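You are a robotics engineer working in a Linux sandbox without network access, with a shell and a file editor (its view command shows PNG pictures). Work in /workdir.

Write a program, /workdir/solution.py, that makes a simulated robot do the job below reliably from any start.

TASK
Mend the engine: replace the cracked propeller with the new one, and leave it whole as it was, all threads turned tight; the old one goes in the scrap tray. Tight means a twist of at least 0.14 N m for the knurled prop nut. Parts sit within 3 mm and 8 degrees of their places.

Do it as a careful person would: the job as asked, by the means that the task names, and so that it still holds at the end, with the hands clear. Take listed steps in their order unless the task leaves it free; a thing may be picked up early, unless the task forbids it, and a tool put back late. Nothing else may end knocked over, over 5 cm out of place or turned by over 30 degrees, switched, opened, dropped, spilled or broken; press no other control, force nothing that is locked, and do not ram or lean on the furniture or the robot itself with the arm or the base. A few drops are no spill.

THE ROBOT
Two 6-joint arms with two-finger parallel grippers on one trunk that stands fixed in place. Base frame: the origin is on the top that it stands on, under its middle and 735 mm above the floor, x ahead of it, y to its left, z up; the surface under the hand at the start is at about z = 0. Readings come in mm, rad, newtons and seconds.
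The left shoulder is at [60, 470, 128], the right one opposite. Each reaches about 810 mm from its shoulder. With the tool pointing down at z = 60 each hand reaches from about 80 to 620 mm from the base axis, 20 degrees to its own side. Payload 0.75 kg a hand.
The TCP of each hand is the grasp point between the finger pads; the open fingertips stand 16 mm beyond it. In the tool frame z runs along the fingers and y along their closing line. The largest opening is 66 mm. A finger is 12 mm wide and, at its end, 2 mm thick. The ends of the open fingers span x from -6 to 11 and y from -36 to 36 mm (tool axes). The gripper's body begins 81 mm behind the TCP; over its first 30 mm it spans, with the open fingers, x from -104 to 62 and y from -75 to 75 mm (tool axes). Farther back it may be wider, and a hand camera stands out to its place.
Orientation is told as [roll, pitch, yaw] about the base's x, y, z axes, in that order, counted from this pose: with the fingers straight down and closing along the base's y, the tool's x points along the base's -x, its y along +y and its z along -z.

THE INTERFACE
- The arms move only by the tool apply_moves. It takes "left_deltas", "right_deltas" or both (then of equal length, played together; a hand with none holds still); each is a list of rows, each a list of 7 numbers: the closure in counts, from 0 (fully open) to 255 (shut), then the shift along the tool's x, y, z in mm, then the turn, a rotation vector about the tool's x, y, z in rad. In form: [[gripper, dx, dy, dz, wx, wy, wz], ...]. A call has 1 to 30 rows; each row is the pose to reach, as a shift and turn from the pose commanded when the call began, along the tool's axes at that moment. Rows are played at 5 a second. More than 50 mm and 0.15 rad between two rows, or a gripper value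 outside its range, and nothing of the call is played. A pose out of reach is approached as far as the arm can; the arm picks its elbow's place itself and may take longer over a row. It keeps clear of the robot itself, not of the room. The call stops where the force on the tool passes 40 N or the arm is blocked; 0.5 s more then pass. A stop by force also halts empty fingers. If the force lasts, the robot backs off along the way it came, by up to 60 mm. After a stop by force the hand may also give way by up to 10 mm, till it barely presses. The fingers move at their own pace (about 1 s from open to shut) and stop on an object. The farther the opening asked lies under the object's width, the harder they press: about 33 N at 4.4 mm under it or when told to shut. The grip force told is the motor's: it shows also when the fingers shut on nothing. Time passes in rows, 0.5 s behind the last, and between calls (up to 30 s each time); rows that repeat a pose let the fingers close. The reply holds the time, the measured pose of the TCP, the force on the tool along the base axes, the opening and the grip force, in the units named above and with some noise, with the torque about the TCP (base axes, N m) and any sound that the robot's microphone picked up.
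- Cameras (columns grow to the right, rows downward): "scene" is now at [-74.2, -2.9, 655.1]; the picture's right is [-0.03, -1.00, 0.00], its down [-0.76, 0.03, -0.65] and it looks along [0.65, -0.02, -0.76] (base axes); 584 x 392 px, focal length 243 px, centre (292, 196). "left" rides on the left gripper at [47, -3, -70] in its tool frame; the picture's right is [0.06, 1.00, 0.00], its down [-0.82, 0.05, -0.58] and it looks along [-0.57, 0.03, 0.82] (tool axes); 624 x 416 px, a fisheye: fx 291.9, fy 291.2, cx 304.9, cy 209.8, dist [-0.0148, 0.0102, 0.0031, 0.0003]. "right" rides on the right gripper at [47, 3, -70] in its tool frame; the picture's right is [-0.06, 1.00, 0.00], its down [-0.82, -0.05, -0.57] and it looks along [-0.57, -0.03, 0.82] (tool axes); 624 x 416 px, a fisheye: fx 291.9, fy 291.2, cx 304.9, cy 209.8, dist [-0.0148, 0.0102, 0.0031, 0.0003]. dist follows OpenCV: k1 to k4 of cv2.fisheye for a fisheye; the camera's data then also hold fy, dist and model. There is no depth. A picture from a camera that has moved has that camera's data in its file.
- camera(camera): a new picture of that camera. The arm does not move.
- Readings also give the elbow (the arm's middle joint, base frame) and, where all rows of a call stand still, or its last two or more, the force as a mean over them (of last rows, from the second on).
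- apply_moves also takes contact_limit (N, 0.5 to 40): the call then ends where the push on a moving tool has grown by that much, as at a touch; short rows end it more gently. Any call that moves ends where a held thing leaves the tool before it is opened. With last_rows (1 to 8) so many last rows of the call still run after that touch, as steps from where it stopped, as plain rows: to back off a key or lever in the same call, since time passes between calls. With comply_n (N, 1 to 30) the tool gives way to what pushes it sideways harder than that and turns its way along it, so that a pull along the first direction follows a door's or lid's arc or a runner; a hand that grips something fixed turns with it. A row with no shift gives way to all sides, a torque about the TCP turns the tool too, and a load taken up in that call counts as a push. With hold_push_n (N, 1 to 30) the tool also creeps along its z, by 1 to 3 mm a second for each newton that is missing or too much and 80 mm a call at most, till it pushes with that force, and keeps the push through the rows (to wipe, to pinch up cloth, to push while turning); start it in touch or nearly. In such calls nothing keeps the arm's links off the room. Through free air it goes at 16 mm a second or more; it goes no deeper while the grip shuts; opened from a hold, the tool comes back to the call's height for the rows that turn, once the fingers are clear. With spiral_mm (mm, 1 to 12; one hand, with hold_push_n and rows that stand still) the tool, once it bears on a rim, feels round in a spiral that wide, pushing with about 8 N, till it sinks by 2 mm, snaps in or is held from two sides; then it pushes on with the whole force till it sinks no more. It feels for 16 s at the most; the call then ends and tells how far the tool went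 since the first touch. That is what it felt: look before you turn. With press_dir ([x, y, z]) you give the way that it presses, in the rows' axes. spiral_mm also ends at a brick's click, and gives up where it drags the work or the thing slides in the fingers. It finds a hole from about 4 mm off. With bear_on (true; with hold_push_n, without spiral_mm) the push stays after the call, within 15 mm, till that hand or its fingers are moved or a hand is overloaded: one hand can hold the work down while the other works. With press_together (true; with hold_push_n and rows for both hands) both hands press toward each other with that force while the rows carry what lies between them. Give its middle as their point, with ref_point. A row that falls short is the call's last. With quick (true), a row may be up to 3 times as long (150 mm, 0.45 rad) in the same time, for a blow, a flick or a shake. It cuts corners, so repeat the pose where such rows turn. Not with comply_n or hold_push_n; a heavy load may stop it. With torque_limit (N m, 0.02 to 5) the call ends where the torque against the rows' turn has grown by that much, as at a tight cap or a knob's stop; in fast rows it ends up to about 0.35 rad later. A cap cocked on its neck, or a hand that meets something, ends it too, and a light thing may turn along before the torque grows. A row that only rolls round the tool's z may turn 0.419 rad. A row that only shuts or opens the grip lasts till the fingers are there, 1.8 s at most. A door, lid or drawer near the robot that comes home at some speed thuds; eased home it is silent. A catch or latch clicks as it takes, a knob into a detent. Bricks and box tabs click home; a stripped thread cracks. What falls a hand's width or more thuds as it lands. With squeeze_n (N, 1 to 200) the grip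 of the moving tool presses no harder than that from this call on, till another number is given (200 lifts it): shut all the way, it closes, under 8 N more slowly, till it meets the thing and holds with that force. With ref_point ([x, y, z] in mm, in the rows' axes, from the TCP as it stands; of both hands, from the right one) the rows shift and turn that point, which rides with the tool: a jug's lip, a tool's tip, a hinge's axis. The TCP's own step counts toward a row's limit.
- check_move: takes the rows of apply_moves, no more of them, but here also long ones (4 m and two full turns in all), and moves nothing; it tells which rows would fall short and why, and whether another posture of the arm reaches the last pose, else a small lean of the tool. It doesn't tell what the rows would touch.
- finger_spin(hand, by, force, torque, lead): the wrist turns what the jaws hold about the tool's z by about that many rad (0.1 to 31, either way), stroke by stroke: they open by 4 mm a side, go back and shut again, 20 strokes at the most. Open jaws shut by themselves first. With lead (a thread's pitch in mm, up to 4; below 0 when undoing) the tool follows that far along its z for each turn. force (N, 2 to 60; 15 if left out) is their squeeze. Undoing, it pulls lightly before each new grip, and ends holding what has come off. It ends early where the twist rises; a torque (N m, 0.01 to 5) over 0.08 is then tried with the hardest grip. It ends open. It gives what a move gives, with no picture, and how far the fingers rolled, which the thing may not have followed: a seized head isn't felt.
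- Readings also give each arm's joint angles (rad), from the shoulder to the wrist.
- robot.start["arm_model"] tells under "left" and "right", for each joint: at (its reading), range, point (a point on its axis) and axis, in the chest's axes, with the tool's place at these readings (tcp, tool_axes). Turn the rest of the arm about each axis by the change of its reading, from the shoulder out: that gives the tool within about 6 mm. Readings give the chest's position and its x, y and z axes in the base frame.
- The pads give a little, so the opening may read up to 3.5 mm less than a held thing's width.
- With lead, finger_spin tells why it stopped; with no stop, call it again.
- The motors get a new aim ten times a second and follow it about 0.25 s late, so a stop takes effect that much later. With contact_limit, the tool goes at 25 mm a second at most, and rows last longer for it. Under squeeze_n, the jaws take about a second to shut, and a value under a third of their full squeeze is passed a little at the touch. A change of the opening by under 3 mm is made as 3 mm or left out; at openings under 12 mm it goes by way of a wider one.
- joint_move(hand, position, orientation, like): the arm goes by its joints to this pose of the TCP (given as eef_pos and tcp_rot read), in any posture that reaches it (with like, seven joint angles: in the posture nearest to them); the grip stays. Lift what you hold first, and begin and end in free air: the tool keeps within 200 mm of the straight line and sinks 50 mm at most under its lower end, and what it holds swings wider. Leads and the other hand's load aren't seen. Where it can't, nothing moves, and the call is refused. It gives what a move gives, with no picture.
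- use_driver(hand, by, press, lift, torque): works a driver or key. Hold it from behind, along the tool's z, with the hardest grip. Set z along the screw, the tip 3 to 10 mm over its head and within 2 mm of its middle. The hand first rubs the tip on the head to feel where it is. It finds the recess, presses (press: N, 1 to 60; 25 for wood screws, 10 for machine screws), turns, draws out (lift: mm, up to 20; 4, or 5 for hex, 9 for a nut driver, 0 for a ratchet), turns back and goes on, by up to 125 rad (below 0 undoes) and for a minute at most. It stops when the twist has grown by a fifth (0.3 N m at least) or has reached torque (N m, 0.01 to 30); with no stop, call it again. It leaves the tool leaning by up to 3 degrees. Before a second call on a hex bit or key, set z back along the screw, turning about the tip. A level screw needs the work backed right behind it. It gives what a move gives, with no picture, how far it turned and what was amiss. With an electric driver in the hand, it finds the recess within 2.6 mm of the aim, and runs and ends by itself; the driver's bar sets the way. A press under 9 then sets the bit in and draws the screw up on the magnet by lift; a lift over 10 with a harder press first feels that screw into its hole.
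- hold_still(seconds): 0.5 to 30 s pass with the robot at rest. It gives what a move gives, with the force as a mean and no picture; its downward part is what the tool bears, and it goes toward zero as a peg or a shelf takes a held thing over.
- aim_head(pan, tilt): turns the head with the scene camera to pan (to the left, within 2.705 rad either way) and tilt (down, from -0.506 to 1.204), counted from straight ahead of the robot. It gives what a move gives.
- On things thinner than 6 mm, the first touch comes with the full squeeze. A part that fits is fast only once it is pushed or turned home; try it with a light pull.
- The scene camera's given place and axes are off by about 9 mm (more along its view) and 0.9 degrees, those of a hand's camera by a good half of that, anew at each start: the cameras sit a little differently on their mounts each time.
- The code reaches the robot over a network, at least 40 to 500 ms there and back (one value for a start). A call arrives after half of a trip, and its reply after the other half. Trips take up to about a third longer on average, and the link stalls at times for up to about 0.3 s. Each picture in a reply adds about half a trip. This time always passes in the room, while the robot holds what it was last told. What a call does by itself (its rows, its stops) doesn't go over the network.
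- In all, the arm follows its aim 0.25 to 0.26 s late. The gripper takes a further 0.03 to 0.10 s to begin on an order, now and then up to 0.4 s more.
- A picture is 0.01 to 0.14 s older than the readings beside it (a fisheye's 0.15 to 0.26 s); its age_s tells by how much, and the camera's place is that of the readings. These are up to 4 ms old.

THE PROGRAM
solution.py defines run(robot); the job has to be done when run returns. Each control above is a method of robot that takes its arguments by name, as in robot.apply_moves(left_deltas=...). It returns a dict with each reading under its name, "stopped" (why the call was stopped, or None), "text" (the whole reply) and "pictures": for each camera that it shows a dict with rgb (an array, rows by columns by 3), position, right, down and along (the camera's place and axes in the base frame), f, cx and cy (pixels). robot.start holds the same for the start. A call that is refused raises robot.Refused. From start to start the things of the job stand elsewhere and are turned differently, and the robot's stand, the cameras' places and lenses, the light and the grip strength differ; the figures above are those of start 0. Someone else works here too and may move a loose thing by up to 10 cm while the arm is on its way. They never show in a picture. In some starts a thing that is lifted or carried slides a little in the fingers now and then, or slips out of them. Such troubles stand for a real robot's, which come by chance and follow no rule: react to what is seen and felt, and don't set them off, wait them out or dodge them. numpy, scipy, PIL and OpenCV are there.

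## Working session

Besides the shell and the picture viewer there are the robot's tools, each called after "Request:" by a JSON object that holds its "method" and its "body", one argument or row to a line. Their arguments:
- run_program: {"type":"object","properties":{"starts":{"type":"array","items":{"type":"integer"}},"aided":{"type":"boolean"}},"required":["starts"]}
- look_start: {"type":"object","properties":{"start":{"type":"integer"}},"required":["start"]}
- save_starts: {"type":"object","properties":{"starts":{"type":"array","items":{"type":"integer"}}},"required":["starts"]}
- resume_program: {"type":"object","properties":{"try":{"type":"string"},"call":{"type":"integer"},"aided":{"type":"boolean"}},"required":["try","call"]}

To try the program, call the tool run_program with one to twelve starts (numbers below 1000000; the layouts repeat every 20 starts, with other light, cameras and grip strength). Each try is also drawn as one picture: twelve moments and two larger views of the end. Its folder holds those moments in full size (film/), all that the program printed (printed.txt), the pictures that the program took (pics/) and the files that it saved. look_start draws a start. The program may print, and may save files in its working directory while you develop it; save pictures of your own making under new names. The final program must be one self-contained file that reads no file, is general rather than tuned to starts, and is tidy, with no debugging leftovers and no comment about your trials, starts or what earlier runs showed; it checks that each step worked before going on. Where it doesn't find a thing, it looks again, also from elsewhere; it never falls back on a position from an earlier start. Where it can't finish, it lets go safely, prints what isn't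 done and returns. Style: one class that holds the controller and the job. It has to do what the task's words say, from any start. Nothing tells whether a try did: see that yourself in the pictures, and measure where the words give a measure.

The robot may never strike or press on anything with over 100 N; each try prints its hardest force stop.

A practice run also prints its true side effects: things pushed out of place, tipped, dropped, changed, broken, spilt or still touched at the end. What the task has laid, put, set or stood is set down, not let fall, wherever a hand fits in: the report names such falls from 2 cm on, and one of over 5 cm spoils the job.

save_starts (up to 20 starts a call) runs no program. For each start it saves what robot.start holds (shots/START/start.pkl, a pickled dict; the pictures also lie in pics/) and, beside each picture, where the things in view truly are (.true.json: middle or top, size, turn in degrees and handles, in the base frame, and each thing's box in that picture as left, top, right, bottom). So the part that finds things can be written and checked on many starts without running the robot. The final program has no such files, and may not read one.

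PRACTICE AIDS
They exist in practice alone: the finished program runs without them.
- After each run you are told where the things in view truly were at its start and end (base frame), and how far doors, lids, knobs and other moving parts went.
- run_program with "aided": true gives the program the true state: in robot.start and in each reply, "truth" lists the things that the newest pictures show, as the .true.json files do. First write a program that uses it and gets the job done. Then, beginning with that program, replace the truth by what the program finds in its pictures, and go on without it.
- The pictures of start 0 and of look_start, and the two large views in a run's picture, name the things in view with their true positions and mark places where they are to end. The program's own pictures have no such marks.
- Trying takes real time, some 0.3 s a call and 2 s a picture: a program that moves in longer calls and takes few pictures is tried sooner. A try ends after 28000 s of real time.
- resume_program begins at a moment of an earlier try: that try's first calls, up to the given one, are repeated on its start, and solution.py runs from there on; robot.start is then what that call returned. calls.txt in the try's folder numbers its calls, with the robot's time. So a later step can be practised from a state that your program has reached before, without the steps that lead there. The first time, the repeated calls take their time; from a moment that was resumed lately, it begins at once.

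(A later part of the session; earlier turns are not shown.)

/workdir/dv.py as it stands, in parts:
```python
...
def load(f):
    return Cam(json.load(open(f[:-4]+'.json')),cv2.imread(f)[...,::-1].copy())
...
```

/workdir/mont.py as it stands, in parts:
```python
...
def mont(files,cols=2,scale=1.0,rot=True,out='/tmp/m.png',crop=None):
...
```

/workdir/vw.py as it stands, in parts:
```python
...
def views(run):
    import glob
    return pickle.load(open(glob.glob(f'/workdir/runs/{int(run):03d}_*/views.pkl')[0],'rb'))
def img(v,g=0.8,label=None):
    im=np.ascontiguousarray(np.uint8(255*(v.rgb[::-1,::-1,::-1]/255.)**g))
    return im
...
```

```bash
cd /workdir; sed -n 860,1230p core.py
```

```text
            stride = np.clip(0.25 * (z - max(touch, goal[2])), 2, 7)
            self.steer(hand, point, goal, axes, -stride)
            sunk, force = z - self.point_of(hand, point)[2], self.now[hand.name + "_force"][2]
            if sunk > 0.6 * stride:
                free.append(force)
                hand.drag, ahead = np.median(free[-5:]) if len(free) > 2 else hand.drag, 0.0
                continue
            ahead += stride
            if force > hand.drag + (push if z - sunk < touch + 1.5 else 14) and ahead > 3:
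                hand.pressed = ahead
                return False
        raise Setback("the %s hand does not get down" % hand.name)

    def lift(self, hand, point, z):
        """Raise a point of the tool straight up to the height z in corrected steps."""
        goal, axes = self.point_of(hand, point), self.true_pose(hand)[1]
        for _ in range(40):
            if self.point_of(hand, point)[2] > z:
                return
            self.steer(hand, point, goal, axes, 5.0)
        raise Setback("the %s hand does not get up" % hand.name)

    def ease_off(self, hand):
        """Take back the part of the command that only pressed."""
        if hand.pressed > 2:
            self.nudge(hand, UP * (hand.pressed - 2))
        hand.pressed = 0.0

    # ------------------------------------------------------------ taking and putting

    def grip_for(self, hand, part):
        """The tool's axes for taking a part, and where the part's foot then lies in the tool frame."""
        axes = self.working_axes(hand, yaw_of(part.pose))
        side, height = part.grasp
        if not part.mounted and not part.oblong:
            height = max(height, 5.5)
        return axes, np.array([side, 0, 11.0]) - axes.T @ (UP * height)

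    def take(self, hand, part):
        """Find a part, grip it and lift it clear."""
        self.set_grip(hand, part.wide)
        if part.mounted and self.stand.pose:
            part.pose = self.on_shaft(part.pose[0][2] if part.pose else part.seat)
        if not part.pose:
            self.find(hand, part)
        for _ in range(4):
            expected = part.pose[0]
            axes, foot = self.grip_for(hand, part)
            hover = expected - axes @ foot + UP * (part.height + 35)
            self.travel(hand, np.r_[hover[:2], min(hover[2], TRANSIT_Z)], axes)
            self.find(hand, part)
            if np.linalg.norm((self.point_of(hand, foot) - part.pose[0])[:2]) < 8:
                break
        else:
            raise Setback("cannot get over the %s" % part.name)
        axes, foot = self.grip_for(hand, part)
        self.lower(hand, foot, part.pose[0], axes)
        if self.point_of(hand, foot)[2] > part.pose[0][2] + 4:
            raise Setback("the fingers do not get round the %s" % part.name)
        self.ease_off(hand)
        if not -6 < self.set_grip(hand, 0) - part.width < 1.5:
            self.set_grip(hand, part.wide)
            raise Setback("the fingers missed the %s" % part.name)
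        hand.holding, hand.hold = part, compose(inverse(self.true_pose(hand)), part.pose)
        was_mounted, part.mounted = part.mounted, False
        self.lift(hand, hand.hold[0], SHAFT_TOP + 6 if was_mounted else part.pose[0][2] + 14)

    def carry(self, hand, pose, height):
        """Bring the held part over a pose, look how it sits in the fingers, and give the view."""
        place, axes = compose(pose, inverse(hand.hold))
        self.travel(hand, np.r_[place[:2], min(place[2] + height, TRANSIT_Z)], axes)
        view = self.look(hand)
        self.see_held(hand, view)
        return view

    def lower_held(self, hand, pose, **options):
        return self.lower(hand, hand.hold[0], pose[0], pose[1] @ hand.hold[1].T, **options)

    def held_pose(self, hand):
        return compose(self.true_pose(hand), hand.hold)

    def level_at(self, hand, place, yaw):
        """The level pose at a place, with this yaw or its opposite, that the held part is nearest to."""
        now = self.held_pose(hand)[1]
        return np.array(place, float), max((turn(UP * (yaw + half)) for half in (0, np.pi)), key=lambda r: np.trace(r.T @ now))

    def release(self, hand, gap=10.0):
        """Open the fingers round the held part and draw them up clear of it."""
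        part = hand.holding
        self.ease_off(hand)
        part.pose, hand.holding = self.held_pose(hand), None
        self.set_grip(hand, min(WIDEST, part.width + gap))
        self.lift(hand, UP * TIP, part.pose[0][2] + part.height + 6)

    def set_down(self, hand, pose):
        """Lower the held part until it rests at a pose."""
        self.lower_held(hand, (pose[0] - UP * 3, pose[1]), touch=pose[0][2] + 4)
        if self.held_pose(hand)[0][2] > pose[0][2] + 8:
            raise Setback("something is in the way of the %s" % hand.holding.name)

    def park(self, hand, part):
        pose = self.level_at(hand, self.free_spot(part), yaw_of(self.held_pose(hand)))
        self.carry(hand, pose, 40)
        self.set_down(hand, pose)
        self.release(hand)
        part.pose = np.r_[part.pose[0][:2], MAT_Z], turn(UP * yaw_of(part.pose))
        self.find(hand, part)

    def scrap(self, hand, part):
        for _ in range(3):
            expected = self.tray.pose[0]
            self.carry(hand, self.level_at(hand, np.r_[expected[:2], TRAY_FLOOR], yaw_of(self.tray.pose)), 110)
            self.find(hand, self.tray)
            if np.linalg.norm(self.tray.pose[0] - expected) < 10:
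                break
        self.set_down(hand, self.level_at(hand, np.r_[self.tray.pose[0][:2], TRAY_FLOOR], yaw_of(self.tray.pose)))
        self.release(hand, 7)
        self.lift(hand, UP * TIP, 70)
        self.find(hand, part)
        if not self.in_tray(part.pose):
            raise Setback("the %s is not in the tray" % part.name)

    def aim_at_shaft(self, hand):
        """Look how the held part sits and where the shaft is; false if the engine is not right below."""
        view = self.look(hand)
        self.see_held(hand, view)
        return self.see(self.stand, view) and np.linalg.norm((self.held_pose(hand)[0] - self.stand.pose[0])[:2]) < 10

    def over_shaft(self, hand, z):
        return self.level_at(hand, np.r_[self.stand.pose[0][:2], z], yaw_of(self.stand.pose))

    def approach_shaft(self, hand):
        for _ in range(3):
            place, axes = compose(self.over_shaft(hand, SHAFT_TOP), inverse(hand.hold))
            self.travel(hand, np.r_[place[:2], TRANSIT_Z], axes)
            if self.aim_at_shaft(hand):
                return
            self.find(hand, self.stand)
        raise Setback("cannot get over the shaft")

    def feel_for_shaft(self, hand):
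        """Slide the held part, lightly pressed on the shaft's end, round and round until it sinks over it."""
        for radius, count in ((0, 3), (0.9, 6), (1.7, 10)):
            self.aim_at_shaft(hand)
            for angle in np.arange(count) * 2 * np.pi / count:
                place, axes = self.over_shaft(hand, SHAFT_TOP)
                self.steer(hand, hand.hold[0], place + turn(UP * angle) @ [radius, 0, 0], axes @ hand.hold[1].T,
                           -1.0 * (angle == 0), 0.8)
                if self.held_pose(hand)[0][2] < SHAFT_TOP - 2:
                    return

    def slip_on(self, hand, part):
        """Put the held part over the shaft and down on its seat."""
        seat = PILOT_Z if part is self.nut else part.seat
        self.approach_shaft(hand)
        self.lower_held(hand, self.over_shaft(hand, SHAFT_TOP + 9))
        if not self.aim_at_shaft(hand):
            raise Setback("lost sight of the shaft")
        for _ in range(3):
            self.lower_held(hand, self.over_shaft(hand, seat - 3), touch=SHAFT_TOP + 1)
            self.aim_at_shaft(hand)
            z = self.held_pose(hand)[0][2]
            if z < seat + 2.5:
                break
            self.feel_for_shaft(hand)
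        else:
            self.lift(hand, hand.hold[0], SHAFT_TOP + 8)
            self.park(hand, part)
            raise Setback("the %s does not go over the shaft" % part.name)
        self.release(hand, 11)
        part.mounted = True
        part.pose = self.on_shaft(seat)
        if part is not self.nut:
            self.lift(hand, UP * TIP, SHAFT_TOP + 5)
        self.check_seat(hand, part, seat)

    def check_seat(self, hand, part, seat):
        self.find(hand, part)
        if abs(part.pose[0][2] - seat) > 2.5:
            raise Setback("the %s is not down on its seat" % part.name)

    def snap_on(self, hand, part):
        """Put the held cone over the propeller and press it until it snaps onto the backplate."""
        self.approach_shaft(hand)
        self.lower_held(hand, self.over_shaft(hand, SHAFT_TOP))
        self.aim_at_shaft(hand)
        self.lower_held(hand, self.over_shaft(hand, part.seat - 3), touch=part.seat + 18)
        self.see_held(hand, self.look(hand))
        if self.held_pose(hand)[0][2] > part.seat + 6:
            self.lift(hand, hand.hold[0], SHAFT_TOP + 6)
            raise Setback("the cone does not go down over the blades")
        while "snap" not in self.now["text"] and hand.pressed < 60:
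            place, axes = self.over_shaft(hand, part.seat)
            self.steer(hand, hand.hold[0], place, axes @ hand.hold[1].T, -3.0, 0.3)
            hand.pressed += 3
            if self.now[hand.name + "_force"][2] > 34:
                break
        snapped = "snap" in self.now["text"]
        self.release(hand)
        part.mounted, part.pose = True, self.on_shaft(part.seat)
        self.check_seat(hand, part, part.seat)
        if not snapped:
            raise Setback("the cone did not snap on")

    def bring(self, hand, part, put):
        """Take a part and put it somewhere, again after a setback."""
        for _ in range(5):
            try:
                if hand.holding is not part:
                    self.take(hand, part)
                return put(hand, part)
            except Setback as trouble:
                print("Trying again:", trouble)
                self.draw_back(hand)
        raise Failed("gave up on the %s" % part.name)

    def draw_back(self, hand):
        hand.pressed = 0.0
        here, axes = self.true_pose(hand)
        self.move(hand, np.r_[here[:2], max(here[2], TRANSIT_Z)], axes)

    # ------------------------------------------------------------ the nut

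    def twist(self, hand):
        return self.now[hand.name + "_ft_torque"][2]

    def grip_nut(self, hand, yaw):
        """Roll the open hand to this yaw, centre it on the nut and shut it."""
        for _ in range(4):
            axes = self.true_pose(hand)[1]
            now = (np.arctan2(-axes[1, 0], -axes[0, 0]) + np.pi * 0.65) % (2 * np.pi) - np.pi * 0.65
            if abs(now - yaw) > 0.1:
                self.roll(hand, now - yaw)
            if not self.see(self.nut, self.look(hand)):
                self.look_at_nut(hand)
                continue
            if np.linalg.norm((self.true_pose(hand)[0] - self.stand.pose[0])[:2]) > 5:
                self.look_at_nut(hand)
                continue
            goal = self.on_shaft(self.nut.pose[0][2] + 20.5)[0]
            for _ in range(20):
                miss = goal - self.true_pose(hand)[0]
                if np.hypot(*miss[:2]) < 0.7 and abs(miss[2]) < 2.6:
                    break
                self.steer(hand, np.zeros(3), goal, upright(yaw), np.clip(0.4 * miss[2], -4, 4) * (abs(miss[2]) > 1.5))
            if -3.5 < self.set_grip(hand, 0) - self.nut.width < 1.5:
                return
            self.set_grip(hand, self.nut.wide)
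            self.lift(hand, UP * TIP, self.nut.pose[0][2] + 8)
        raise Failed("cannot grip the nut")

    def look_at_nut(self, hand):
        """Bring the open hand over the nut and measure it from there."""
        self.set_grip(hand, self.nut.wide)
        for _ in range(4):
            self.travel(hand, self.on_shaft(TRANSIT_Z - 10)[0], self.working_axes(hand))
            self.find(hand, self.nut)
            if np.linalg.norm((self.true_pose(hand)[0] - self.stand.pose[0])[:2]) < 8:
                self.lower(hand, np.zeros(3), self.on_shaft(self.nut.pose[0][2] + 24)[0], self.working_axes(hand))
                return
        raise Failed("cannot get over the nut")

    def unscrew(self):
        hand, turned = self.right, 0.0
        self.look_at_nut(hand)
        while turned < 2 * np.pi * (PILOT_Z - self.nut.seat + 0.5) / PITCH or self.nut.pose[0][2] < PILOT_Z - 1.5:
            if turned > 70:
                raise Failed("the nut does not come off")
            self.grip_nut(hand, np.pi / 2 - STROKE / 2)
            self.roll(hand, -STROKE)
            self.set_grip(hand, self.nut.wide)
            turned += STROKE
        self.roll(hand, STROKE / 2)

    def tighten(self):
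        hand, running = self.right, []
        for _ in range(20):
            self.grip_nut(hand, np.pi / 2 + STROKE / 2)
            nearly = self.nut.pose[0][2] < self.nut.seat + 2
            stopped = self.roll(hand, STROKE, 0.15 if nearly else 0.3, torque_limit=0.1)
            if not stopped:
                running.append(self.twist(hand))
            tight = (stopped or nearly) and self.draw_up(hand, np.median(running) if running else 0.05)
            self.set_grip(hand, self.nut.wide)
            if tight:
                self.lift(hand, UP * TIP, SHAFT_TOP + 5)
                self.travel(hand, self.on_shaft(TRANSIT_Z - 10)[0], self.working_axes(hand))
                self.check_seat(hand, self.nut, self.nut.seat)
                return
        raise Failed("the nut does not get tight")

    def draw_up(self, hand, friction):
        """Turn the gripped nut on in small steps while its twist grows; true once it is tight."""
        twists = []
        while len(twists) < 16:
            self.roll(hand, 0.05)
            twists.append(self.twist(hand) - friction)
            if len(twists) > 1 and np.mean(twists[-2:]) > TIGHT:
                return True
            if len(twists) > 2 and np.mean(twists[-3:]) < 0.04:
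                break
        return False

    # ------------------------------------------------------------ the job

    def rest(self, hand):
        """Take a hand to its own end of the board, clear of the other."""
        side = 1 if hand is self.left else -1
        self.travel(hand, np.array([-50, 280 * side, TRANSIT_Z + 40]), upright(np.pi / 2))

    def survey(self):
        """Find the board, calibrate both hands on it and find the things of the job."""
        pictures = self.robot.start["pictures"]
        found = self.find_board(view_of(pictures["scene"]))
        for pan, tilt in ((0, 0.85), (0, 1.1), (0.4, 0.9), (-0.4, 0.9), (0, 0.6)):
            if not found:
                self.now = self.robot.aim_head(pan=pan, tilt=tilt)
                found = self.find_board(self.picture("scene"))
        if not found:
            raise Failed("the board is not to be seen")
        for hand in (self.left, self.right):
            view = view_of(pictures[hand.name])
            for place, axes in self.lookouts(hand, self.tray):
                if self.calibrate_mount(hand, view) and self.locate(hand, view).sure:
                    break
                self.travel(hand, place, axes)
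                view = self.picture(hand.name)
            else:
                raise Failed("the %s camera cannot be calibrated" % hand.name)
        self.rest(self.left)
        self.travel(self.right, np.array([-10, -275, TRANSIT_Z + 30]), upright(np.pi / 2))
        self.overview = self.look(self.right)
        self.find(self.right, self.stand)

    def replace_propeller(self):
        self.rest(self.right)
        self.travel(self.left, np.array([60, 200, TRANSIT_Z + 20]), self.working_axes(self.left))
        self.find(self.left, self.tray)
        self.bring(self.left, self.old, self.scrap)
        self.rest(self.left)

    def steps(self):
        right = self.right
        return [("find the things", self.survey),
                ("take the spinner cone off", lambda: self.bring(right, self.cone, self.park)),
                ("unscrew the nut", self.unscrew),
                ("take the nut off", lambda: self.bring(right, self.nut, self.park)),
                ("take the washer off", lambda: self.bring(right, self.washer, self.park)),
                ("put the cracked propeller in the scrap tray", self.replace_propeller),
                ("put the new propeller on", lambda: self.bring(right, self.new, self.slip_on)),
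                ("put the washer on", lambda: self.bring(right, self.washer, self.slip_on)),
                ("put the nut on", lambda: self.bring(right, self.nut, self.slip_on)),
                ("tighten the nut", self.tighten),
                ("put the spinner cone on", lambda: self.bring(right, self.cone, self.snap_on)),
                ("take the hands away", lambda: self.rest(right))]

    def run(self):
        steps = self.steps()
        try:
            while steps:
                steps[0][1]()
                steps.pop(0)
            print("The engine is mended.")
        except (Failed, Setback, self.robot.Refused) as trouble:
            print("Stopped: %s. Not done: %s." % (trouble, "; ".join(title for title, _ in steps)))


def run(robot):
    EngineJob(robot).run()
```

```bash
cd /workdir; cat dev.py drv.sh pl.sh summ.py vw.py mont.py; ls runs | tail -20
```

```text
import sys,pickle,os,time,traceback
sys.path.insert(0,'/workdir')
from core import *
import core
np.set_printoptions(suppress=True,precision=1,linewidth=200)
OUT=[]
def say(*a): OUT.append(' '.join(str(x) for x in a))
def ps(p): return 'None' if p is None else '%s y%.1f'%(p[0],np.degrees(yaw_of(p)))
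class Spy:
    def __init__(s,robot,n=0): s._r=robot; s.n=n; s.start=robot.start; s.Refused=robot.Refused; s.log=[]
    def __getattr__(s,k):
        f=getattr(s._r,k)
        def g(**a):
            o=f(**a); s.n+=1
            s.log.append((s.n,k,a,{x:y for x,y in o.items() if x!='pictures'}))
            extra=[l for l in o['text'].split('\n') if not l.startswith(('left','right','chest','head','clock'))]
            if k!='camera' and (extra or o['stopped']): say('  !! #%d'%s.n,o['stopped'],extra)
            return o
        return g
class Dev(EngineJob):
    def __init__(s,robot,resume=None):
        s.first=0
        if resume:
            s.__dict__.update(pickle.load(open('/workdir/runs/'+resume+'.pkl','rb'))); s.robot=Spy(robot,s.ncall)
        else: super().__init__(Spy(robot))
        s.views=[]
    def mark(s,name):
        s.ncall=s.robot.n
        pickle.dump({k:v for k,v in s.__dict__.items() if k not in('robot','views')},open(name+'.pkl','wb'))
    def steps(s):
        def wrap(i,t,f):
            def g():
                s.first=i; s.now={k:v for k,v in s.now.items() if k!='pictures'}; s.mark('s%d'%i); say('== s%d #%d t%.0f'%(i,s.robot.n,s.now['clock']),t); f()
            return g
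        return [(t,wrap(i,t,f)) for i,(t,f) in enumerate(super().steps())][s.first:]
    def locate(s,hand,view):
        v=super().locate(hand,view)
        s.views.append(Record(**{k:x for k,x in vars(v).items() if k not in('masks','mat_layers')},hand=hand.name,n=s.robot.n,now={k:x for k,x in s.now.items() if k!='pictures'},
            holding=hand.holding and hand.holding.name,hold=hand.hold,stand=s.stand.pose))
        say(f'  view{len(s.views)-1} #{s.robot.n} {hand.name[0]} sup{v.support} sur',v.surprise[:3],'tool',v.tool[0])
        return v
    def see(s,part,view):
        r=super().see(part,view); say('   see',part.name,r,ps(part.pose),'| stand '+ps(s.stand.pose) if part.mounted else ''); return r
    def see_held(s,hand,view):
        super().see_held(hand,view); p=s.held_pose(hand)
        say('   held',hand.hold[0],'world',ps(p),'tilt',np.degrees(p[1][:2,2]))
    def send(s,hand,rows,**o):
        try: return super().send(hand,rows,**o)
        finally:
            p=s.true_pose(hand); h=p[0]+p[1]@hand.hold[0] if hand.holding else p[0]
            say('      #%d'%s.robot.n,hand.name[0],h,'cz%.0f'%(hand.command[0][2]-s.reading(hand)[0][2]),'Fz',s.now[hand.name+'_force'][2],'Tz',s.twist(hand),'op',s.opening(hand),o or '')
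    def lower(s,*a,**k):
        r=super().lower(*a,**k); say('   lower',r,s.point_of(a[0],a[1]),'goal',a[2],'drag %.1f'%a[0].drag); return r
    def draw_back(s,hand):
        say('  SETBACK',sys.exc_info()[1]); super().draw_back(hand)
    def feel_for_shaft(s,hand):
        say('  FEEL'); super().feel_for_shaft(hand)
    def draw_up(s,hand,f):
        r=super().draw_up(hand,f); say('   draw_up',r,'friction',f); return r
    def go(s):
        t=time.time()
        try: s.run()
        except Exception: say(traceback.format_exc()); print(traceback.format_exc()[-600:])
        finally:
            say('== end #%d t%.0f real %.0f'%(s.robot.n,s.now['clock'],time.time()-t))
            open('dev.txt','w').write('\n'.join(OUT)+'\n'); OUT.clear()
            pickle.dump(s.views,open('views.pkl','wb')); pickle.dump(s.robot.log,open('log.pkl','wb'))
#!/bin/bash
# drv.sh [resume mark] : make solution.py a dev driver
if [ -n "$1" ]; then R=",'$1'"; fi
cat > /workdir/solution.py <<X
import sys; sys.path.insert(0,'/workdir')
from dev import *
def run(robot):
    Dev(robot$R).go()
X
#!/bin/bash
# pl.sh RUN [step regex] [all]: compact dev log
d=$(ls -d /workdir/runs/$(printf %03d ${1%%:*})_start${1#*:})
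awk -v s="^== s(${2:-[0-9]+}) " '/^== /{on=($0~s)||($0~/^== end/)} on' $d/dev.txt | if [ -n "$3" ]; then cat; else grep -v '^      #'; fi | sed 's/  */ /g; s/\[ /[/g; s/ \]/]/g' | cut -c1-150
import sys,glob,re
for d in sorted(glob.glob('/workdir/runs/%03d_*'%int(sys.argv[1])),key=lambda d:int(d.split('start')[1])):
    try: L=open(d+'/dev.txt').read().split('\n')
    except: print(d,'no log'); continue
    out=[]; st=''; last=''
    for l in L:
        m=re.search(r'(?:stand|see engine True) \[\s*(\S+)\s+(\S+)\s+\S+\s*\] y(\S+)',l)
        if m: st=tuple(map(float,m.groups()))
        if l.startswith('=='):
            if st and (not last or max(abs(a-b) for a,b in zip(st,last))>1.5): out.append('(%.0f,%.0f,%.0f°)'%st); last=st
            out.append(l.split()[1] if 'end' not in l else l[3:])
        elif 'FEEL' in l: out.append('FEEL')
        elif 'SETBACK' in l: out.append('<'+l.strip()[8:60]+'>')
        elif '!!' in l and not re.search('pop|snap|torque against',l): out.append(re.sub(' +',' ',l)[3:70])
        elif re.search(r'see .* False',l): out.append('miss:'+l.split()[1]+l.split()[2][:4])
    print(d.split('start')[1]+':',' '.join(out)[:int(sys.argv[2]) if len(sys.argv)>2 else 600])
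import sys
from dev import *
from mont import mont
def views(run):
    import glob
    return pickle.load(open(glob.glob(f'/workdir/runs/{int(run):03d}_*/views.pkl')[0],'rb'))
def img(v,g=0.8,label=None):
    im=np.ascontiguousarray(np.uint8(255*(v.rgb[::-1,::-1,::-1]/255.)**g))
    return im
def rect(v,c,z,half=40,res=5,g=0.7):
    a=np.arange(-half*res,half*res+1)/res
    X,Yy=np.meshgrid(a,-a)
    P=np.stack([c[0]+X,c[1]+Yy,np.full_like(X,z)],-1)
    im=sample(v.rgb,project(v,P))
    return np.ascontiguousarray(np.uint8(255*(im[...,::-1]/255.)**g))
def ring(im,r,half=40,res=5,col=(0,255,0),c=(0,0)):
    for t in np.arange(0,6.28,0.2): cv2.circle(im,(int(round((half+c[0]+r*np.cos(t))*res)),int(round((half-c[1]-r*np.sin(t))*res))),1,col,-1)
    return im
if __name__=='__main__':
    V=views(sys.argv[1]); ids=eval(sys.argv[2]); sc=float(sys.argv[3]) if len(sys.argv)>3 else 1
    crop=eval(sys.argv[4]) if len(sys.argv)>4 else (0,0,624,416)
    ims=[]
    for i in ids:
        im=np.ascontiguousarray(img(V[i])[crop[1]:crop[3],crop[0]:crop[2]]); im=cv2.resize(im,None,fx=sc,fy=sc,interpolation=cv2.INTER_CUBIC if sc>1 else cv2.INTER_AREA); cv2.putText(im,str(i),(3,16),0,0.6,(0,255,255),2); ims.append(im)
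    mont(ims,max(1,min(len(ims),1400//ims[0].shape[1])))
import sys,cv2,numpy as np,glob
def mont(files,cols=2,scale=1.0,rot=True,out='/tmp/m.png',crop=None):
    ims=[]
    for f in files:
        im=cv2.imread(f) if isinstance(f,str) else f
        if isinstance(f,str) and rot and ('left' in f or 'right' in f): im=cv2.rotate(im,cv2.ROTATE_180)
        if crop: im=im[crop[1]:crop[3],crop[0]:crop[2]]
        im=cv2.resize(im,None,fx=scale,fy=scale,interpolation=cv2.INTER_CUBIC if scale>1 else cv2.INTER_AREA)
        if isinstance(f,str): cv2.putText(im,f.split('/')[-1][:-4],(3,14),0,0.5,(0,255,255),1)
        ims.append(im)
    H=max(i.shape[0] for i in ims);W=max(i.shape[1] for i in ims)
    ims=[cv2.copyMakeBorder(i,0,H-i.shape[0],0,W-i.shape[1],0) for i in ims]
    while len(ims)%cols: ims.append(ims[0]*0)
    cv2.imwrite(out,np.vstack([np.hstack(ims[i:i+cols]) for i in range(0,len(ims),cols)]))
if __name__=='__main__':
    import argparse
    a=argparse.ArgumentParser();a.add_argument('f',nargs='+');a.add_argument('-c',type=int,default=2);a.add_argument('-s',type=float,default=1);a.add_argument('-n',action='store_true');a.add_argument('-o',default='/tmp/m.png');a.add_argument('-x',type=int,nargs=4)
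    a=a.parse_args();mont(a.f,a.c,a.s,not a.n,a.o,a.x)
006_start0
007_start0
008_start0
009_start0
010_start0
011_start0
012_start0
013_start0
014_start0
015_start0
016_start0
017_start0
018_start0
019_start0
020_start0
021_start0
022_start1
022_start2
022_start3
022_start4
```

```bash
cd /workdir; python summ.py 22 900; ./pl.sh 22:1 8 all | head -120
```

```text
1: s0 (-40,-2,-0°) s1 s2 (-42,-4,1°) s3 s4 s5 s6 s7 s8 s9  #598 stopped in row 23 (right hand): the torque grew by the amount (-44,-7,-0°) s10 miss:engineFals s11 end #703 t1179 real 1854
2: s0 (-40,-2,0°) s1 s2 (-39,1,0°) s3 s4 s5 s6 s7 s8 <the fingers missed the prop nut> FEEL s9  #670 stopped in row 11 (right hand): the torque grew by the amount (-40,-1,-1°) s10 <cannot get over the spinner cone> <cannot get over the spinner cone> <cannot get over the spinner cone> <cannot get over the spinner cone> <cannot get over the spinner cone> end #732 t981 real 1586
3: s0 (-40,-3,0°) s1 (-40,-1,0°) s2 s3 s4 s5 s6 s7 s8 FEEL s9  #634 stopped in row 14 (right hand): the torque grew by the amount (-46,-11,-4°) s10 <cannot get over the spinner cone> <cannot get over the spinner cone> <cannot get over the spinner cone> <cannot get over the spinner cone> <cannot get over the spinner cone> end #698 t897 real 1472
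4: s0 (-40,-3,-0°) s1 (-40,-1,-0°) s2 s3 s4 s5 s6 s7 s8 s9  #613 stopped in row 26 (right hand): the torque grew by the amount (-43,-6,-2°) s10 miss:engineFals s11 end #712 t1033 real 1662
== s8 #484 t784 put the nut on
 #485 r [-43.9 -1.3 170.7] cz-1 Fz -2.7 Tz 0.03 op 34.8 
 #486 r [-44.3 -1.9 202.5] cz-2 Fz -5.0 Tz 0.02 op 34.8 
 #487 r [0.1 -241.5 197.5] cz3 Fz 1.5 Tz -0.04 op 34.8 
 #488 r [3.3 -238.8 84.2] cz-5 Fz 2.8 Tz -0.05 op 34.8 
 view41 #489 r sup56 sur [0. -0.1 0.] tool [3.3 -238.9 84.2]
 see prop nut True [0.4 -239.8 12.] y0.0 
 #490 r [1.1 -240.2 77.2] cz-5 Fz 3.2 Tz -0.06 op 34.8 
 #491 r [1.1 -240. 70.6] cz-6 Fz 2.5 Tz -0.04 op 34.8 
 #492 r [-0.1 -240.3 62.9] cz-5 Fz 2.7 Tz -0.04 op 34.8 
 #493 r [0.9 -239.6 56.1] cz-5 Fz 3.4 Tz -0.09 op 34.8 
 #494 r [0.6 -240. 51.1] cz-5 Fz 3.7 Tz -0.01 op 34.8 
 #495 r [0. -240.3 45.6] cz-4 Fz 2.9 Tz -0.02 op 34.8 
 #496 r [0.4 -240. 42.9] cz-4 Fz 3.2 Tz -0.01 op 34.8 
 #497 r [0.4 -239.4 41.3] cz-4 Fz 3.1 Tz -0.05 op 34.8 
 #498 r [-0.2 -238.8 39.6] cz-4 Fz 3.6 Tz -0.03 op 34.8 
 #499 r [-0.8 -239.5 37.7] cz-5 Fz 3.1 Tz -0.02 op 34.8 
 #500 r [-0.5 -239.2 35.6] cz-4 Fz 3.4 Tz -0.05 op 34.8 
 #501 r [-0.3 -239.4 34.5] cz-5 Fz 3.4 Tz -0.05 op 34.8 
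 #502 r [-0.5 -240. 31.9] cz-5 Fz 3.4 Tz -0.09 op 34.8 
 lower True [-0.3 -239.9 12.9] goal [0.4 -239.8 12.] drag 3.4
 #503 r [-0.4 -240.4 31.5] cz-4 Fz 3.7 Tz 0.02 op 22.8 
 #504 r [-1.3 -241.6 12.2] cz1 Fz -2.1 Tz 0.07 op 22.8 
 #505 r [-0.7 -242.1 13.7] cz4 Fz -2.6 Tz -0.04 op 22.8 
 #506 r [-0.3 -241.6 16.3] cz6 Fz -7.0 Tz 0.06 op 22.8 
 #507 r [1.1 -240.3 21.4] cz6 Fz -3.8 Tz 0.01 op 22.8 
 #508 r [-0.1 -240.4 25.8] cz7 Fz -5.4 Tz 0.03 op 22.8 
 #509 r [0.8 -239.7 30.7] cz7 Fz -5.1 Tz 0.03 op 22.8 
 #510 r [1.1 -240.4 173.3] cz7 Fz -4.1 Tz 0.04 op 22.8 
 #511 r [-44.2 -6. 181.9] cz-1 Fz -6.2 Tz 0.06 op 22.8 
 view42 #512 r sup48 sur [0.7 0.4 -0.4] tool [-44.4 -6.2 201.]
 held [0. 0.1 19.8] world [-44.3 -6.1 181.2] y0.8 tilt [0.1 -2.]
 see engine True [-42.9 -4.2 12.] y0.5 
 #513 r [-41.9 -4.6 175.6] cz-2 Fz -6.5 Tz 0.02 op 22.8 
 #514 r [-41.2 -4.4 173.7] cz-6 Fz 2.7 Tz -0.02 op 22.8 
 #515 r [-40.8 -4.4 167.] cz-4 Fz -1.0 Tz 0.04 op 22.8 
 #516 r [-42.1 -4.6 162.2] cz-2 Fz 3.2 Tz 0.01 op 22.8 
 #517 r [-43.4 -4.1 156.9] cz2 Fz 2.3 Tz -0.03 op 22.8 
 #518 r [-43.1 -3.7 155.5] cz1 Fz 3.8 Tz 0.01 op 22.8 
 #519 r [-43.4 -4.5 150.9] cz4 Fz 2.6 Tz -0.01 op 22.8 
 lower True [-43.4 -4.5 150.9] goal [-42.9 -4.2 151.] drag 2.6
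 view43 #520 r sup50 sur [-0.3 -0.2 0.6] tool [-43.7 -3.8 171.3]
 held [0.3 0.1 19.4] world [-43.8 -4.9 151.9] y0.2 tilt [0.6 -0.1]
 see engine True [-42.8 -3.9 12.] y0.5 
 #521 r [-43.3 -4. 151.4] cz2 Fz 2.8 Tz -0.01 op 22.8 
 #522 r [-43. -3.4 150.] cz1 Fz 2.9 Tz -0.04 op 22.8 
 #523 r [-43. -3.7 147.8] cz1 Fz 2.0 Tz 0.0 op 22.8 
 #524 r [-43.3 -4.2 143.6] cz4 Fz 3.3 Tz 0.0 op 22.8 
 #525 r [-43.1 -3.9 142.2] cz3 Fz 3.0 Tz 0.01 op 22.8 
 #526 r [-42.8 -4.4 139.] cz4 Fz 1.6 Tz 0.01 op 22.8 
 #527 r [-42.3 -4.2 136.2] cz5 Fz 2.3 Tz 0.02 op 22.8 
 #528 r [-42.9 -4.6 134.5] cz5 Fz 0.6 Tz 0.0 op 22.8 
 #529 r [-42.8 -4.6 134.4] cz3 Fz 5.9 Tz 0.01 op 22.8 
 #530 r [-42.8 -4.5 134.4] cz1 Fz 5.6 Tz 0.01 op 22.8 
 lower False [-42.8 -4.5 134.4] goal [-42.8 -3.9 131.] drag 2.3
 view44 #531 r sup52 sur [-0.2 0.1 0.1] tool [-43.1 -3.3 153.9]
 held [0. 0. 20.] world [-42.9 -4.2 133.9] y0.4 tilt [0.3 1.1]
 see engine True [-42.7 -4. 12.] y0.4 
 #532 r [-42.9 -4.2 133.9] cz3 Fz -3.0 Tz 0.03 op 22.8 
 #533 r [-42.6 -3.5 154.] cz2 Fz -0.3 Tz -0.02 op 33.8 
 #534 r [-42.5 -3.1 158.7] cz3 Fz -3.5 Tz 0.03 op 33.8 
 #535 r [-42.8 -3.2 164.7] cz2 Fz -3.8 Tz 0.05 op 33.8 
 #536 r [-43. -3.3 170.1] cz1 Fz -3.2 Tz 0.02 op 33.8 
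 view45 #537 r sup60 sur [0.2 -0. -0.1] tool [-42.9 -3.3 170.]
 see prop nut True [-42.9 -4. 133.8] y0.6 | stand [-42.7 -3.8 12.] y0.6
== end #703 t1179 real 1854
```

```bash
cd /workdir; ./pl.sh 22:2 8 all | grep -n "" | sed -n '1,26p' | cut -c1-110; echo ...; ./pl.sh 22:2 8 all | awk '/view.* r .*/{v=1} {print}' | tail -62 | cut -c1-110; echo; ./pl.sh 22:3 8 all | tail -48 | cut -c1-110
```

```text
1:== s8 #508 t675 put the nut on
2: #509 r [-39. 3.7 166.4] cz1 Fz -2.5 Tz 0.04 op 34.8 
3: #510 r [-39.6 2.2 199.2] cz1 Fz -4.4 Tz 0.01 op 34.8 
4: #511 r [0.8 -239.3 197.7] cz2 Fz 3.1 Tz 0.02 op 34.8 
5: #512 r [1.1 -237.7 83.2] cz-4 Fz 2.4 Tz -0.01 op 34.8 
6: view41 #513 r sup57 sur [-0.4 -0.4 -0.2] tool [0.7 -238. 83.]
7: see prop nut True [0.2 -239.9 12.] y-0.6 
8: #514 r [0.8 -238.6 75.9] cz-4 Fz 3.3 Tz -0.02 op 34.8 
9: #515 r [0.6 -239.9 68.9] cz-4 Fz 4.3 Tz 0.03 op 34.8 
10: #516 r [-1. -240.5 61.8] cz-4 Fz 2.8 Tz 0.05 op 34.8 
11: #517 r [-0.7 -240.3 55.1] cz-4 Fz 3.0 Tz 0.02 op 34.8 
12: #518 r [0.5 -240.3 50.6] cz-4 Fz 3.1 Tz 0.01 op 34.8 
13: #519 r [0.3 -240. 46.4] cz-4 Fz 3.9 Tz 0.07 op 34.8 
14: #520 r [0.5 -239.8 43.6] cz-4 Fz 3.7 Tz 0.04 op 34.8 
15: #521 r [0.4 -239.9 41.4] cz-4 Fz 3.8 Tz 0.06 op 34.8 
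16: #522 r [0.4 -239.8 39.3] cz-4 Fz 3.7 Tz 0.07 op 34.8 
17: #523 r [0.5 -239.6 37.5] cz-4 Fz 3.3 Tz 0.04 op 34.8 
18: #524 r [-0.3 -240.1 35.3] cz-4 Fz 3.5 Tz 0.05 op 34.8 
19: #525 r [-0. -239.4 33.4] cz-4 Fz 4.0 Tz 0.06 op 34.8 
20: #526 r [-0.5 -240. 31.6] cz-4 Fz 3.4 Tz 0.06 op 34.8 
21: lower True [-0.4 -239.8 12.6] goal [0.2 -239.9 12.] drag 3.5
22: #527 r [-1.3 -240.2 29.8] cz-2 Fz 0.5 Tz -0.02 op 0.0 
23: #528 r [-1. -240. 29.5] cz-2 Fz 2.5 Tz 0.05 op 35.0 
24: SETBACK the fingers missed the prop nut
25: #529 r [-2.7 -241.7 191.4] cz9 Fz -4.2 Tz -0.01 op 35.0 
26: #530 r [-2.8 -241.6 192.1] cz8 Fz -3.1 Tz 0.03 op 35.0 
...
 #546 r [-4. -173.8 37.1] cz-4 Fz 4.7 Tz -0.02 op 35.0 
 #547 r [-4. -173.7 35.7] cz-5 Fz 3.1 Tz 0.04 op 35.0 
 #548 r [-4.4 -174.4 32.7] cz-4 Fz 4.2 Tz 0.03 op 35.0 
 #549 r [-3.8 -174.9 30.8] cz-4 Fz 2.8 Tz -0.01 op 35.0 
 lower True [-3.7 -174.8 11.8] goal [-4. -174. 12.] drag 3.6
 #550 r [-4.3 -174.9 30.1] cz-3 Fz 6.3 Tz 0.08 op 21.4 
 #551 r [-5.8 -175.5 12.2] cz2 Fz -1.4 Tz 0.02 op 21.4 
 #552 r [-7.9 -177.1 13.2] cz6 Fz -3.6 Tz -0.02 op 21.4 
 #553 r [-6.8 -176.7 15.1] cz9 Fz -5.0 Tz -0.01 op 21.4 
 #554 r [-4.8 -175.2 19.7] cz9 Fz -5.4 Tz 0.0 op 21.4 
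 #555 r [-3.5 -174. 24.9] cz9 Fz -5.4 Tz 0.01 op 21.4 
 #556 r [-4.1 -174.7 29.8] cz9 Fz -5.0 Tz 0.03 op 21.4 
 #557 r [-6.3 -176.4 172.8] cz9 Fz -5.2 Tz 0.01 op 21.4 
 #558 r [-40.3 -0.5 181.4] cz1 Fz -4.5 Tz 0.01 op 21.4 
 view44 #559 r sup50 sur [-0. -0. -0.2] tool [-40.6 -1.4 199.2]
 held [-2.2 0.2 18.2] world [-40.8 1. 181.1] y0.1 tilt [0.3 -3.2]
 see engine True [-39.1 1.1 12.] y0.4 
 #560 r [-39.2 -0.2 174.6] cz1 Fz -4.1 Tz 0.06 op 21.4 
 #561 r [-39.5 0.3 172.2] cz-2 Fz -0.7 Tz 0.04 op 21.4 
 #562 r [-39.3 0.7 167.7] cz-2 Fz -1.4 Tz -0.02 op 21.4 
 #563 r [-38.3 1.8 166.6] cz-4 Fz 2.2 Tz 0.01 op 21.4 
 #564 r [-38. 2. 163.7] cz-4 Fz 2.0 Tz 0.01 op 21.4 
 #565 r [-39. 0.9 158.9] cz-1 Fz -0.1 Tz 0.0 op 21.4 
 #566 r [-38.9 1.1 158.7] cz-3 Fz 3.2 Tz 0.02 op 21.4 
 #567 r [-38.9 1.5 156.2] cz-2 Fz 3.6 Tz 0.01 op 21.4 
 #568 r [-38.8 1.3 153.5] cz-2 Fz 3.8 Tz 0.02 op 21.4 
 #569 r [-39. 1. 150.6] cz-1 Fz 2.2 Tz 0.0 op 21.4 
 lower True [-39. 1. 150.6] goal [-39.1 1.1 151.] drag 2.2
 view45 #570 r sup51 sur [-0.1 -0.1 0.3] tool [-38.9 -0.5 169.2]
 held [-2. 0.2 17.7] world [-39.1 0.7 151.5] y0.4 tilt [-0.2 -1.3]
 see engine True [-39.2 0.9 12.] y-0.7 
 #571 r [-40.1 -1.3 148.9] cz-0 Fz -4.3 Tz 0.01 op 21.4 
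 #572 r [-40. -0.8 146.4] cz0 Fz -3.0 Tz 0.04 op 21.4 
 #573 r [-39.5 -0.1 145.7] cz-1 Fz -2.4 Tz 0.02 op 21.4 
 #574 r [-39.9 0.9 141.6] cz1 Fz -3.3 Tz 0.0 op 21.4 
 #575 r [-39.6 2. 141.4] cz-1 Fz 4.1 Tz 0.01 op 21.4 
 #576 r [-39.4 2.1 141.3] cz-3 Fz 11.1 Tz -0.04 op 21.4 
 lower False [-39.4 2.1 141.3] goal [-39.2 0.9 131.] drag -3.3
 view46 #577 r sup51 sur [0.1 -0.1 0.] tool [-39.1 1.3 159.1]
 held [-2.1 0.2 17.6] world [-39.3 2.2 141.4] y-0.5 tilt [-0.3 -1.4]
 see engine True [-39.3 1.1 12.] y-0.4 
 FEEL
 view47 #578 r sup47 sur [0.1 0. -0.] tool [-39. 1.3 159.1]
 held [-2.1 0.2 17.7] world [-39.2 2.2 141.3] y-0.6 tilt [-0.4 -1.1]
 see engine True [-39.2 1.1 12.] y-0.5 
 #579 r [-39.3 2.1 141.2] cz-3 Fz 3.7 Tz -0.02 op 21.4 
 #580 r [-39.9 0.5 137.8] cz-0 Fz -3.4 Tz 0.02 op 21.4 
 #581 r [-39.9 0.6 136.7] cz-1 Fz -0.6 Tz 0.03 op 21.4 
 #582 r [-39.5 0.9 135.5] cz-2 Fz 0.9 Tz -0.01 op 21.4 
 lower False [-39.5 0.9 135.5] goal [-39.2 1.1 131.] drag -3.3
 view48 #583 r sup53 sur [0. -0. 0.1] tool [-39.1 0.2 153.5]
 held [-1.9 0.1 17.7] world [-39.3 0.7 135.8] y-0.6 tilt [-0.5 -0.4]
 see engine True [-39.3 1. 12.] y-0.7 
 #584 r [-39.4 0.6 135.4] cz0 Fz -3.0 Tz -0.01 op 21.4 
 #585 r [-39. 0.3 153.2] cz0 Fz -1.7 Tz 0.0 op 34.5 
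 #586 r [-38. 0. 157.8] cz1 Fz -3.1 Tz -0.03 op 34.5 
 #587 r [-38.7 -1.2 160.5] cz3 Fz -3.7 Tz 0.01 op 34.5 
 #588 r [-38.3 -0.6 166.9] cz2 Fz -4.2 Tz -0.01 op 34.5 
 #589 r [-38. 0.1 173.4] cz0 Fz -4.1 Tz 0.01 op 34.5 
 view49 #590 r sup63 sur [-0.1 0.1 -0.1] tool [-38.1 0.2 173.3]
 see prop nut True [-39.4 0.8 133.8] y-0.5 | stand [-39.2 1. 12.] y-0.5
== end #732 t981 real 1586

 #523 r [-40.3 -0.8 163.6] cz-4 Fz 3.2 Tz 0.0 op 22.6 
 #524 r [-40.3 -1. 162.1] cz-4 Fz 0.8 Tz 0.01 op 22.6 
 #525 r [-40.9 -1.3 159.4] cz-4 Fz 3.8 Tz 0.02 op 22.6 
 #526 r [-41.6 -1.9 155.4] cz-2 Fz 2.8 Tz 0.02 op 22.6 
 #527 r [-41.2 -1.4 153.9] cz-2 Fz 4.0 Tz 0.04 op 22.6 
 #528 r [-41.4 -1.7 150.1] cz-0 Fz 3.8 Tz 0.02 op 22.6 
 lower True [-41.4 -1.7 150.1] goal [-41. -1.7 151.] drag 3.8
 view43 #529 r sup51 sur [0.2 0.2 0.2] tool [-41.2 -0.1 169.4]
 held [0. 0. 18.9] world [-41.3 -1.5 150.6] y0.3 tilt [0.1 -1.5]
 see engine True [-41.1 -1.6 12.] y0.4 
 #530 r [-41. -1.6 150.3] cz-2 Fz -0.1 Tz 0.0 op 22.6 
 #531 r [-41.7 -3.7 147.2] cz-1 Fz -5.9 Tz 0.03 op 22.6 
 #532 r [-42. -3.3 147.1] cz-3 Fz -0.7 Tz -0.01 op 22.6 
 #533 r [-41.6 -2.5 143.9] cz-2 Fz -1.6 Tz 0.01 op 22.6 
 #534 r [-40.8 -1.1 143.7] cz-4 Fz 0.1 Tz 0.01 op 22.6 
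 #535 r [-40. -0. 143.4] cz-5 Fz 3.2 Tz 0.01 op 22.6 
 #536 r [-40. -0.1 142.1] cz-6 Fz 12.1 Tz 0.0 op 22.6 
 #537 r [-40.1 -0.1 142.1] cz-8 Fz 11.2 Tz -0.02 op 22.6 
 #538 r [-40.1 -0.2 142.] cz-10 Fz 12.8 Tz 0.01 op 22.6 
 lower False [-40.1 -0.2 142.] goal [-41.1 -1.6 131.] drag -1.6
 view44 #539 r sup48 sur [-0.2 0.1 -0.] tool [-40.4 1.6 160.8]
 held [0.1 0.1 18.8] world [-40.3 -0.2 142.1] y0.0 tilt [-0.4 -0.2]
 see engine True [-41. -1.4 12.] y0.2 
 FEEL
 view45 #540 r sup47 sur [-0.1 0. 0.] tool [-40.4 1.6 160.8]
 held [0.1 0.1 18.9] world [-40.4 -0.2 142.] y-0.2 tilt [-0.2 0.2]
 see engine True [-41.1 -1.4 12.] y0.3 
 #541 r [-40.5 -0.2 142.] cz-11 Fz 15.9 Tz 0.0 op 22.6 
 #542 r [-40.6 -0.3 142.] cz-11 Fz 15.9 Tz 0.02 op 22.6 
 #543 r [-42. -2. 136.5] cz-5 Fz 4.1 Tz -0.02 op 22.6 
 #544 r [-41.9 -2.6 134.3] cz-5 Fz 6.3 Tz 0.0 op 22.6 
 #545 r [-41.9 -2.7 134.3] cz-7 Fz 7.6 Tz 0.0 op 22.6 
 #546 r [-41.8 -2.7 134.2] cz-9 Fz 10.7 Tz -0.04 op 22.4 
 lower False [-41.8 -2.7 134.2] goal [-41.1 -1.4 131.] drag -1.6
 view46 #547 r sup53 sur [0.2 0.1 -0.] tool [-41.7 -0.7 153.]
 held [-0.5 0. 18.6] world [-41.7 -2. 134.4] y-0.1 tilt [-0.2 -3.5]
 see engine True [-41.3 -1.5 12.] y0.2 
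 #548 r [-41.7 -2. 134.4] cz-7 Fz 4.4 Tz 0.03 op 22.4 
 #549 r [-41.9 -1.1 153.2] cz-7 Fz -2.5 Tz 0.01 op 33.3 
 #550 r [-43. -2.1 152.] cz-1 Fz -2.2 Tz 0.01 op 33.3 
 #551 r [-42.6 -1.7 156.8] cz-1 Fz -3.0 Tz -0.01 op 33.3 
 #552 r [-42.2 -0.7 162.2] cz-1 Fz -4.3 Tz 0.01 op 33.3 
 #553 r [-42.3 -0.8 167.] cz-1 Fz -4.5 Tz 0.02 op 33.3 
 #554 r [-41.6 -0.2 168.6] cz2 Fz -1.5 Tz 0.01 op 33.3 
 #555 r [-42.5 -1. 171.9] cz4 Fz -4.0 Tz 0.03 op 33.3 
 view47 #556 r sup62 sur [0. -0.1 -0.] tool [-42.4 -1.1 171.9]
 see prop nut True [-41.7 -2. 134.3] y0.2 | stand [-41.3 -1.6 12.] y0.2
== end #698 t897 real 1472
```

```bash
cd /workdir; ./pl.sh 22:1 10 | cut -c1-120; ./pl.sh 22:1 1 | cut -c1-120; cat > /tmp/a.py <<'E'
import sys; sys.path.insert(0,'/workdir')
from vw import *
V=pickle.load(open('/workdir/runs/022_start1/views.pkl','rb'))
ids=[i for i,v in enumerate(V) if v.holding=='spinner cone']
print(ids)
ids=[ids[0],ids[1]-1]+ids[1:]
ims=[]
for i in ids:
    im=img(V[i]); cv2.putText(im,str(i),(3,16),0,0.6,(0,255,255),2); ims.append(im)
mont(ims[:4],2)
E
python /tmp/a.py
```

```text
== s10 #611 t1036 put the spinner cone on
 view57 #615 r sup97 sur [-0.1 -0.1 0.] tool [-76.6 -278.2 140.2]
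 see spinner cone True [-80.4 -279.9 12.] y0.1 
 lower True [-80.9 -279.8 12.2] goal [-80.4 -279.9 12.] drag 2.9
 view58 #645 r sup29 sur [0.2 -0. -0.] tool [-44.2 -5.4 202.8]
 held [1.1 -0.2 24.6] world [-43.9 -6.5 178.2] y0.9 tilt [-0.4 3.5]
 see engine True [-43.4 -7. 12.] y0.5 
 lower True [-44. -6.6 142.2] goal [-43.4 -7. 142.] drag 3.0
 view59 #656 r sup28 sur [-0.4 -0. -0.1] tool [-44.6 -7. 166.8]
 held [2.4 -0. 22.1] world [-44.6 -8. 144.6] y0.8 tilt [-0. -4.]
 see engine False [-43.4 -7. 12.] y0.5 
 lower False [-43.3 -6.4 106.7] goal [-43.4 -7. 103.] drag 2.4
 view60 #676 r sup38 sur [-0.2 0. 0.1] tool [-43.5 -3.8 128.9]
 held [2.7 0.1 22.1] world [-43.7 -6.6 106.8] y-0.5 tilt [0.2 0.4]
 !! #685 None ['heard: snap']
 view61 #702 r sup71 sur [0.6 0.5 0.8] tool [-43.5 -5.4 198.2]
 see spinner cone True [-43.6 -6.8 105.4] y-0.2 | stand [-43.6 -7. 12.] y-0.2
== end #703 t1179 real 1854
== s1 #4 t8 take the spinner cone off
 view4 #7 r sup71 sur [-0.7 -1.1 -1.9] tool [-40.1 -1.6 198.7]
 see spinner cone True [-39.9 -0.2 105.4] y0.1 | stand [-40. -0.5 12.] y0.1
 lower True [-40.4 -0.1 105.5] goal [-39.9 -0.2 105.4] drag 1.9
 !! #26 None ['heard: pop']
 view5 #36 r sup41 sur [0.8 -0.4 -0.1] tool [-78.7 -277.1 74.]
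 held [1.7 -0.1 19.4] world [-78.5 -278.6 54.5] y0.5 tilt [-0.9 -1.9]
 lower False [-80.3 -280. 11.5] goal [-80. -280. 9.] drag 3.1
 view6 #70 r sup82 sur [0.2 0.4 0.5] tool [-78.8 -278.7 106.3]
 see spinner cone True [-80.3 -279.9 12.] y0.1 
== end #703 t1179 real 1854
[5, 58, 59, 60]
```

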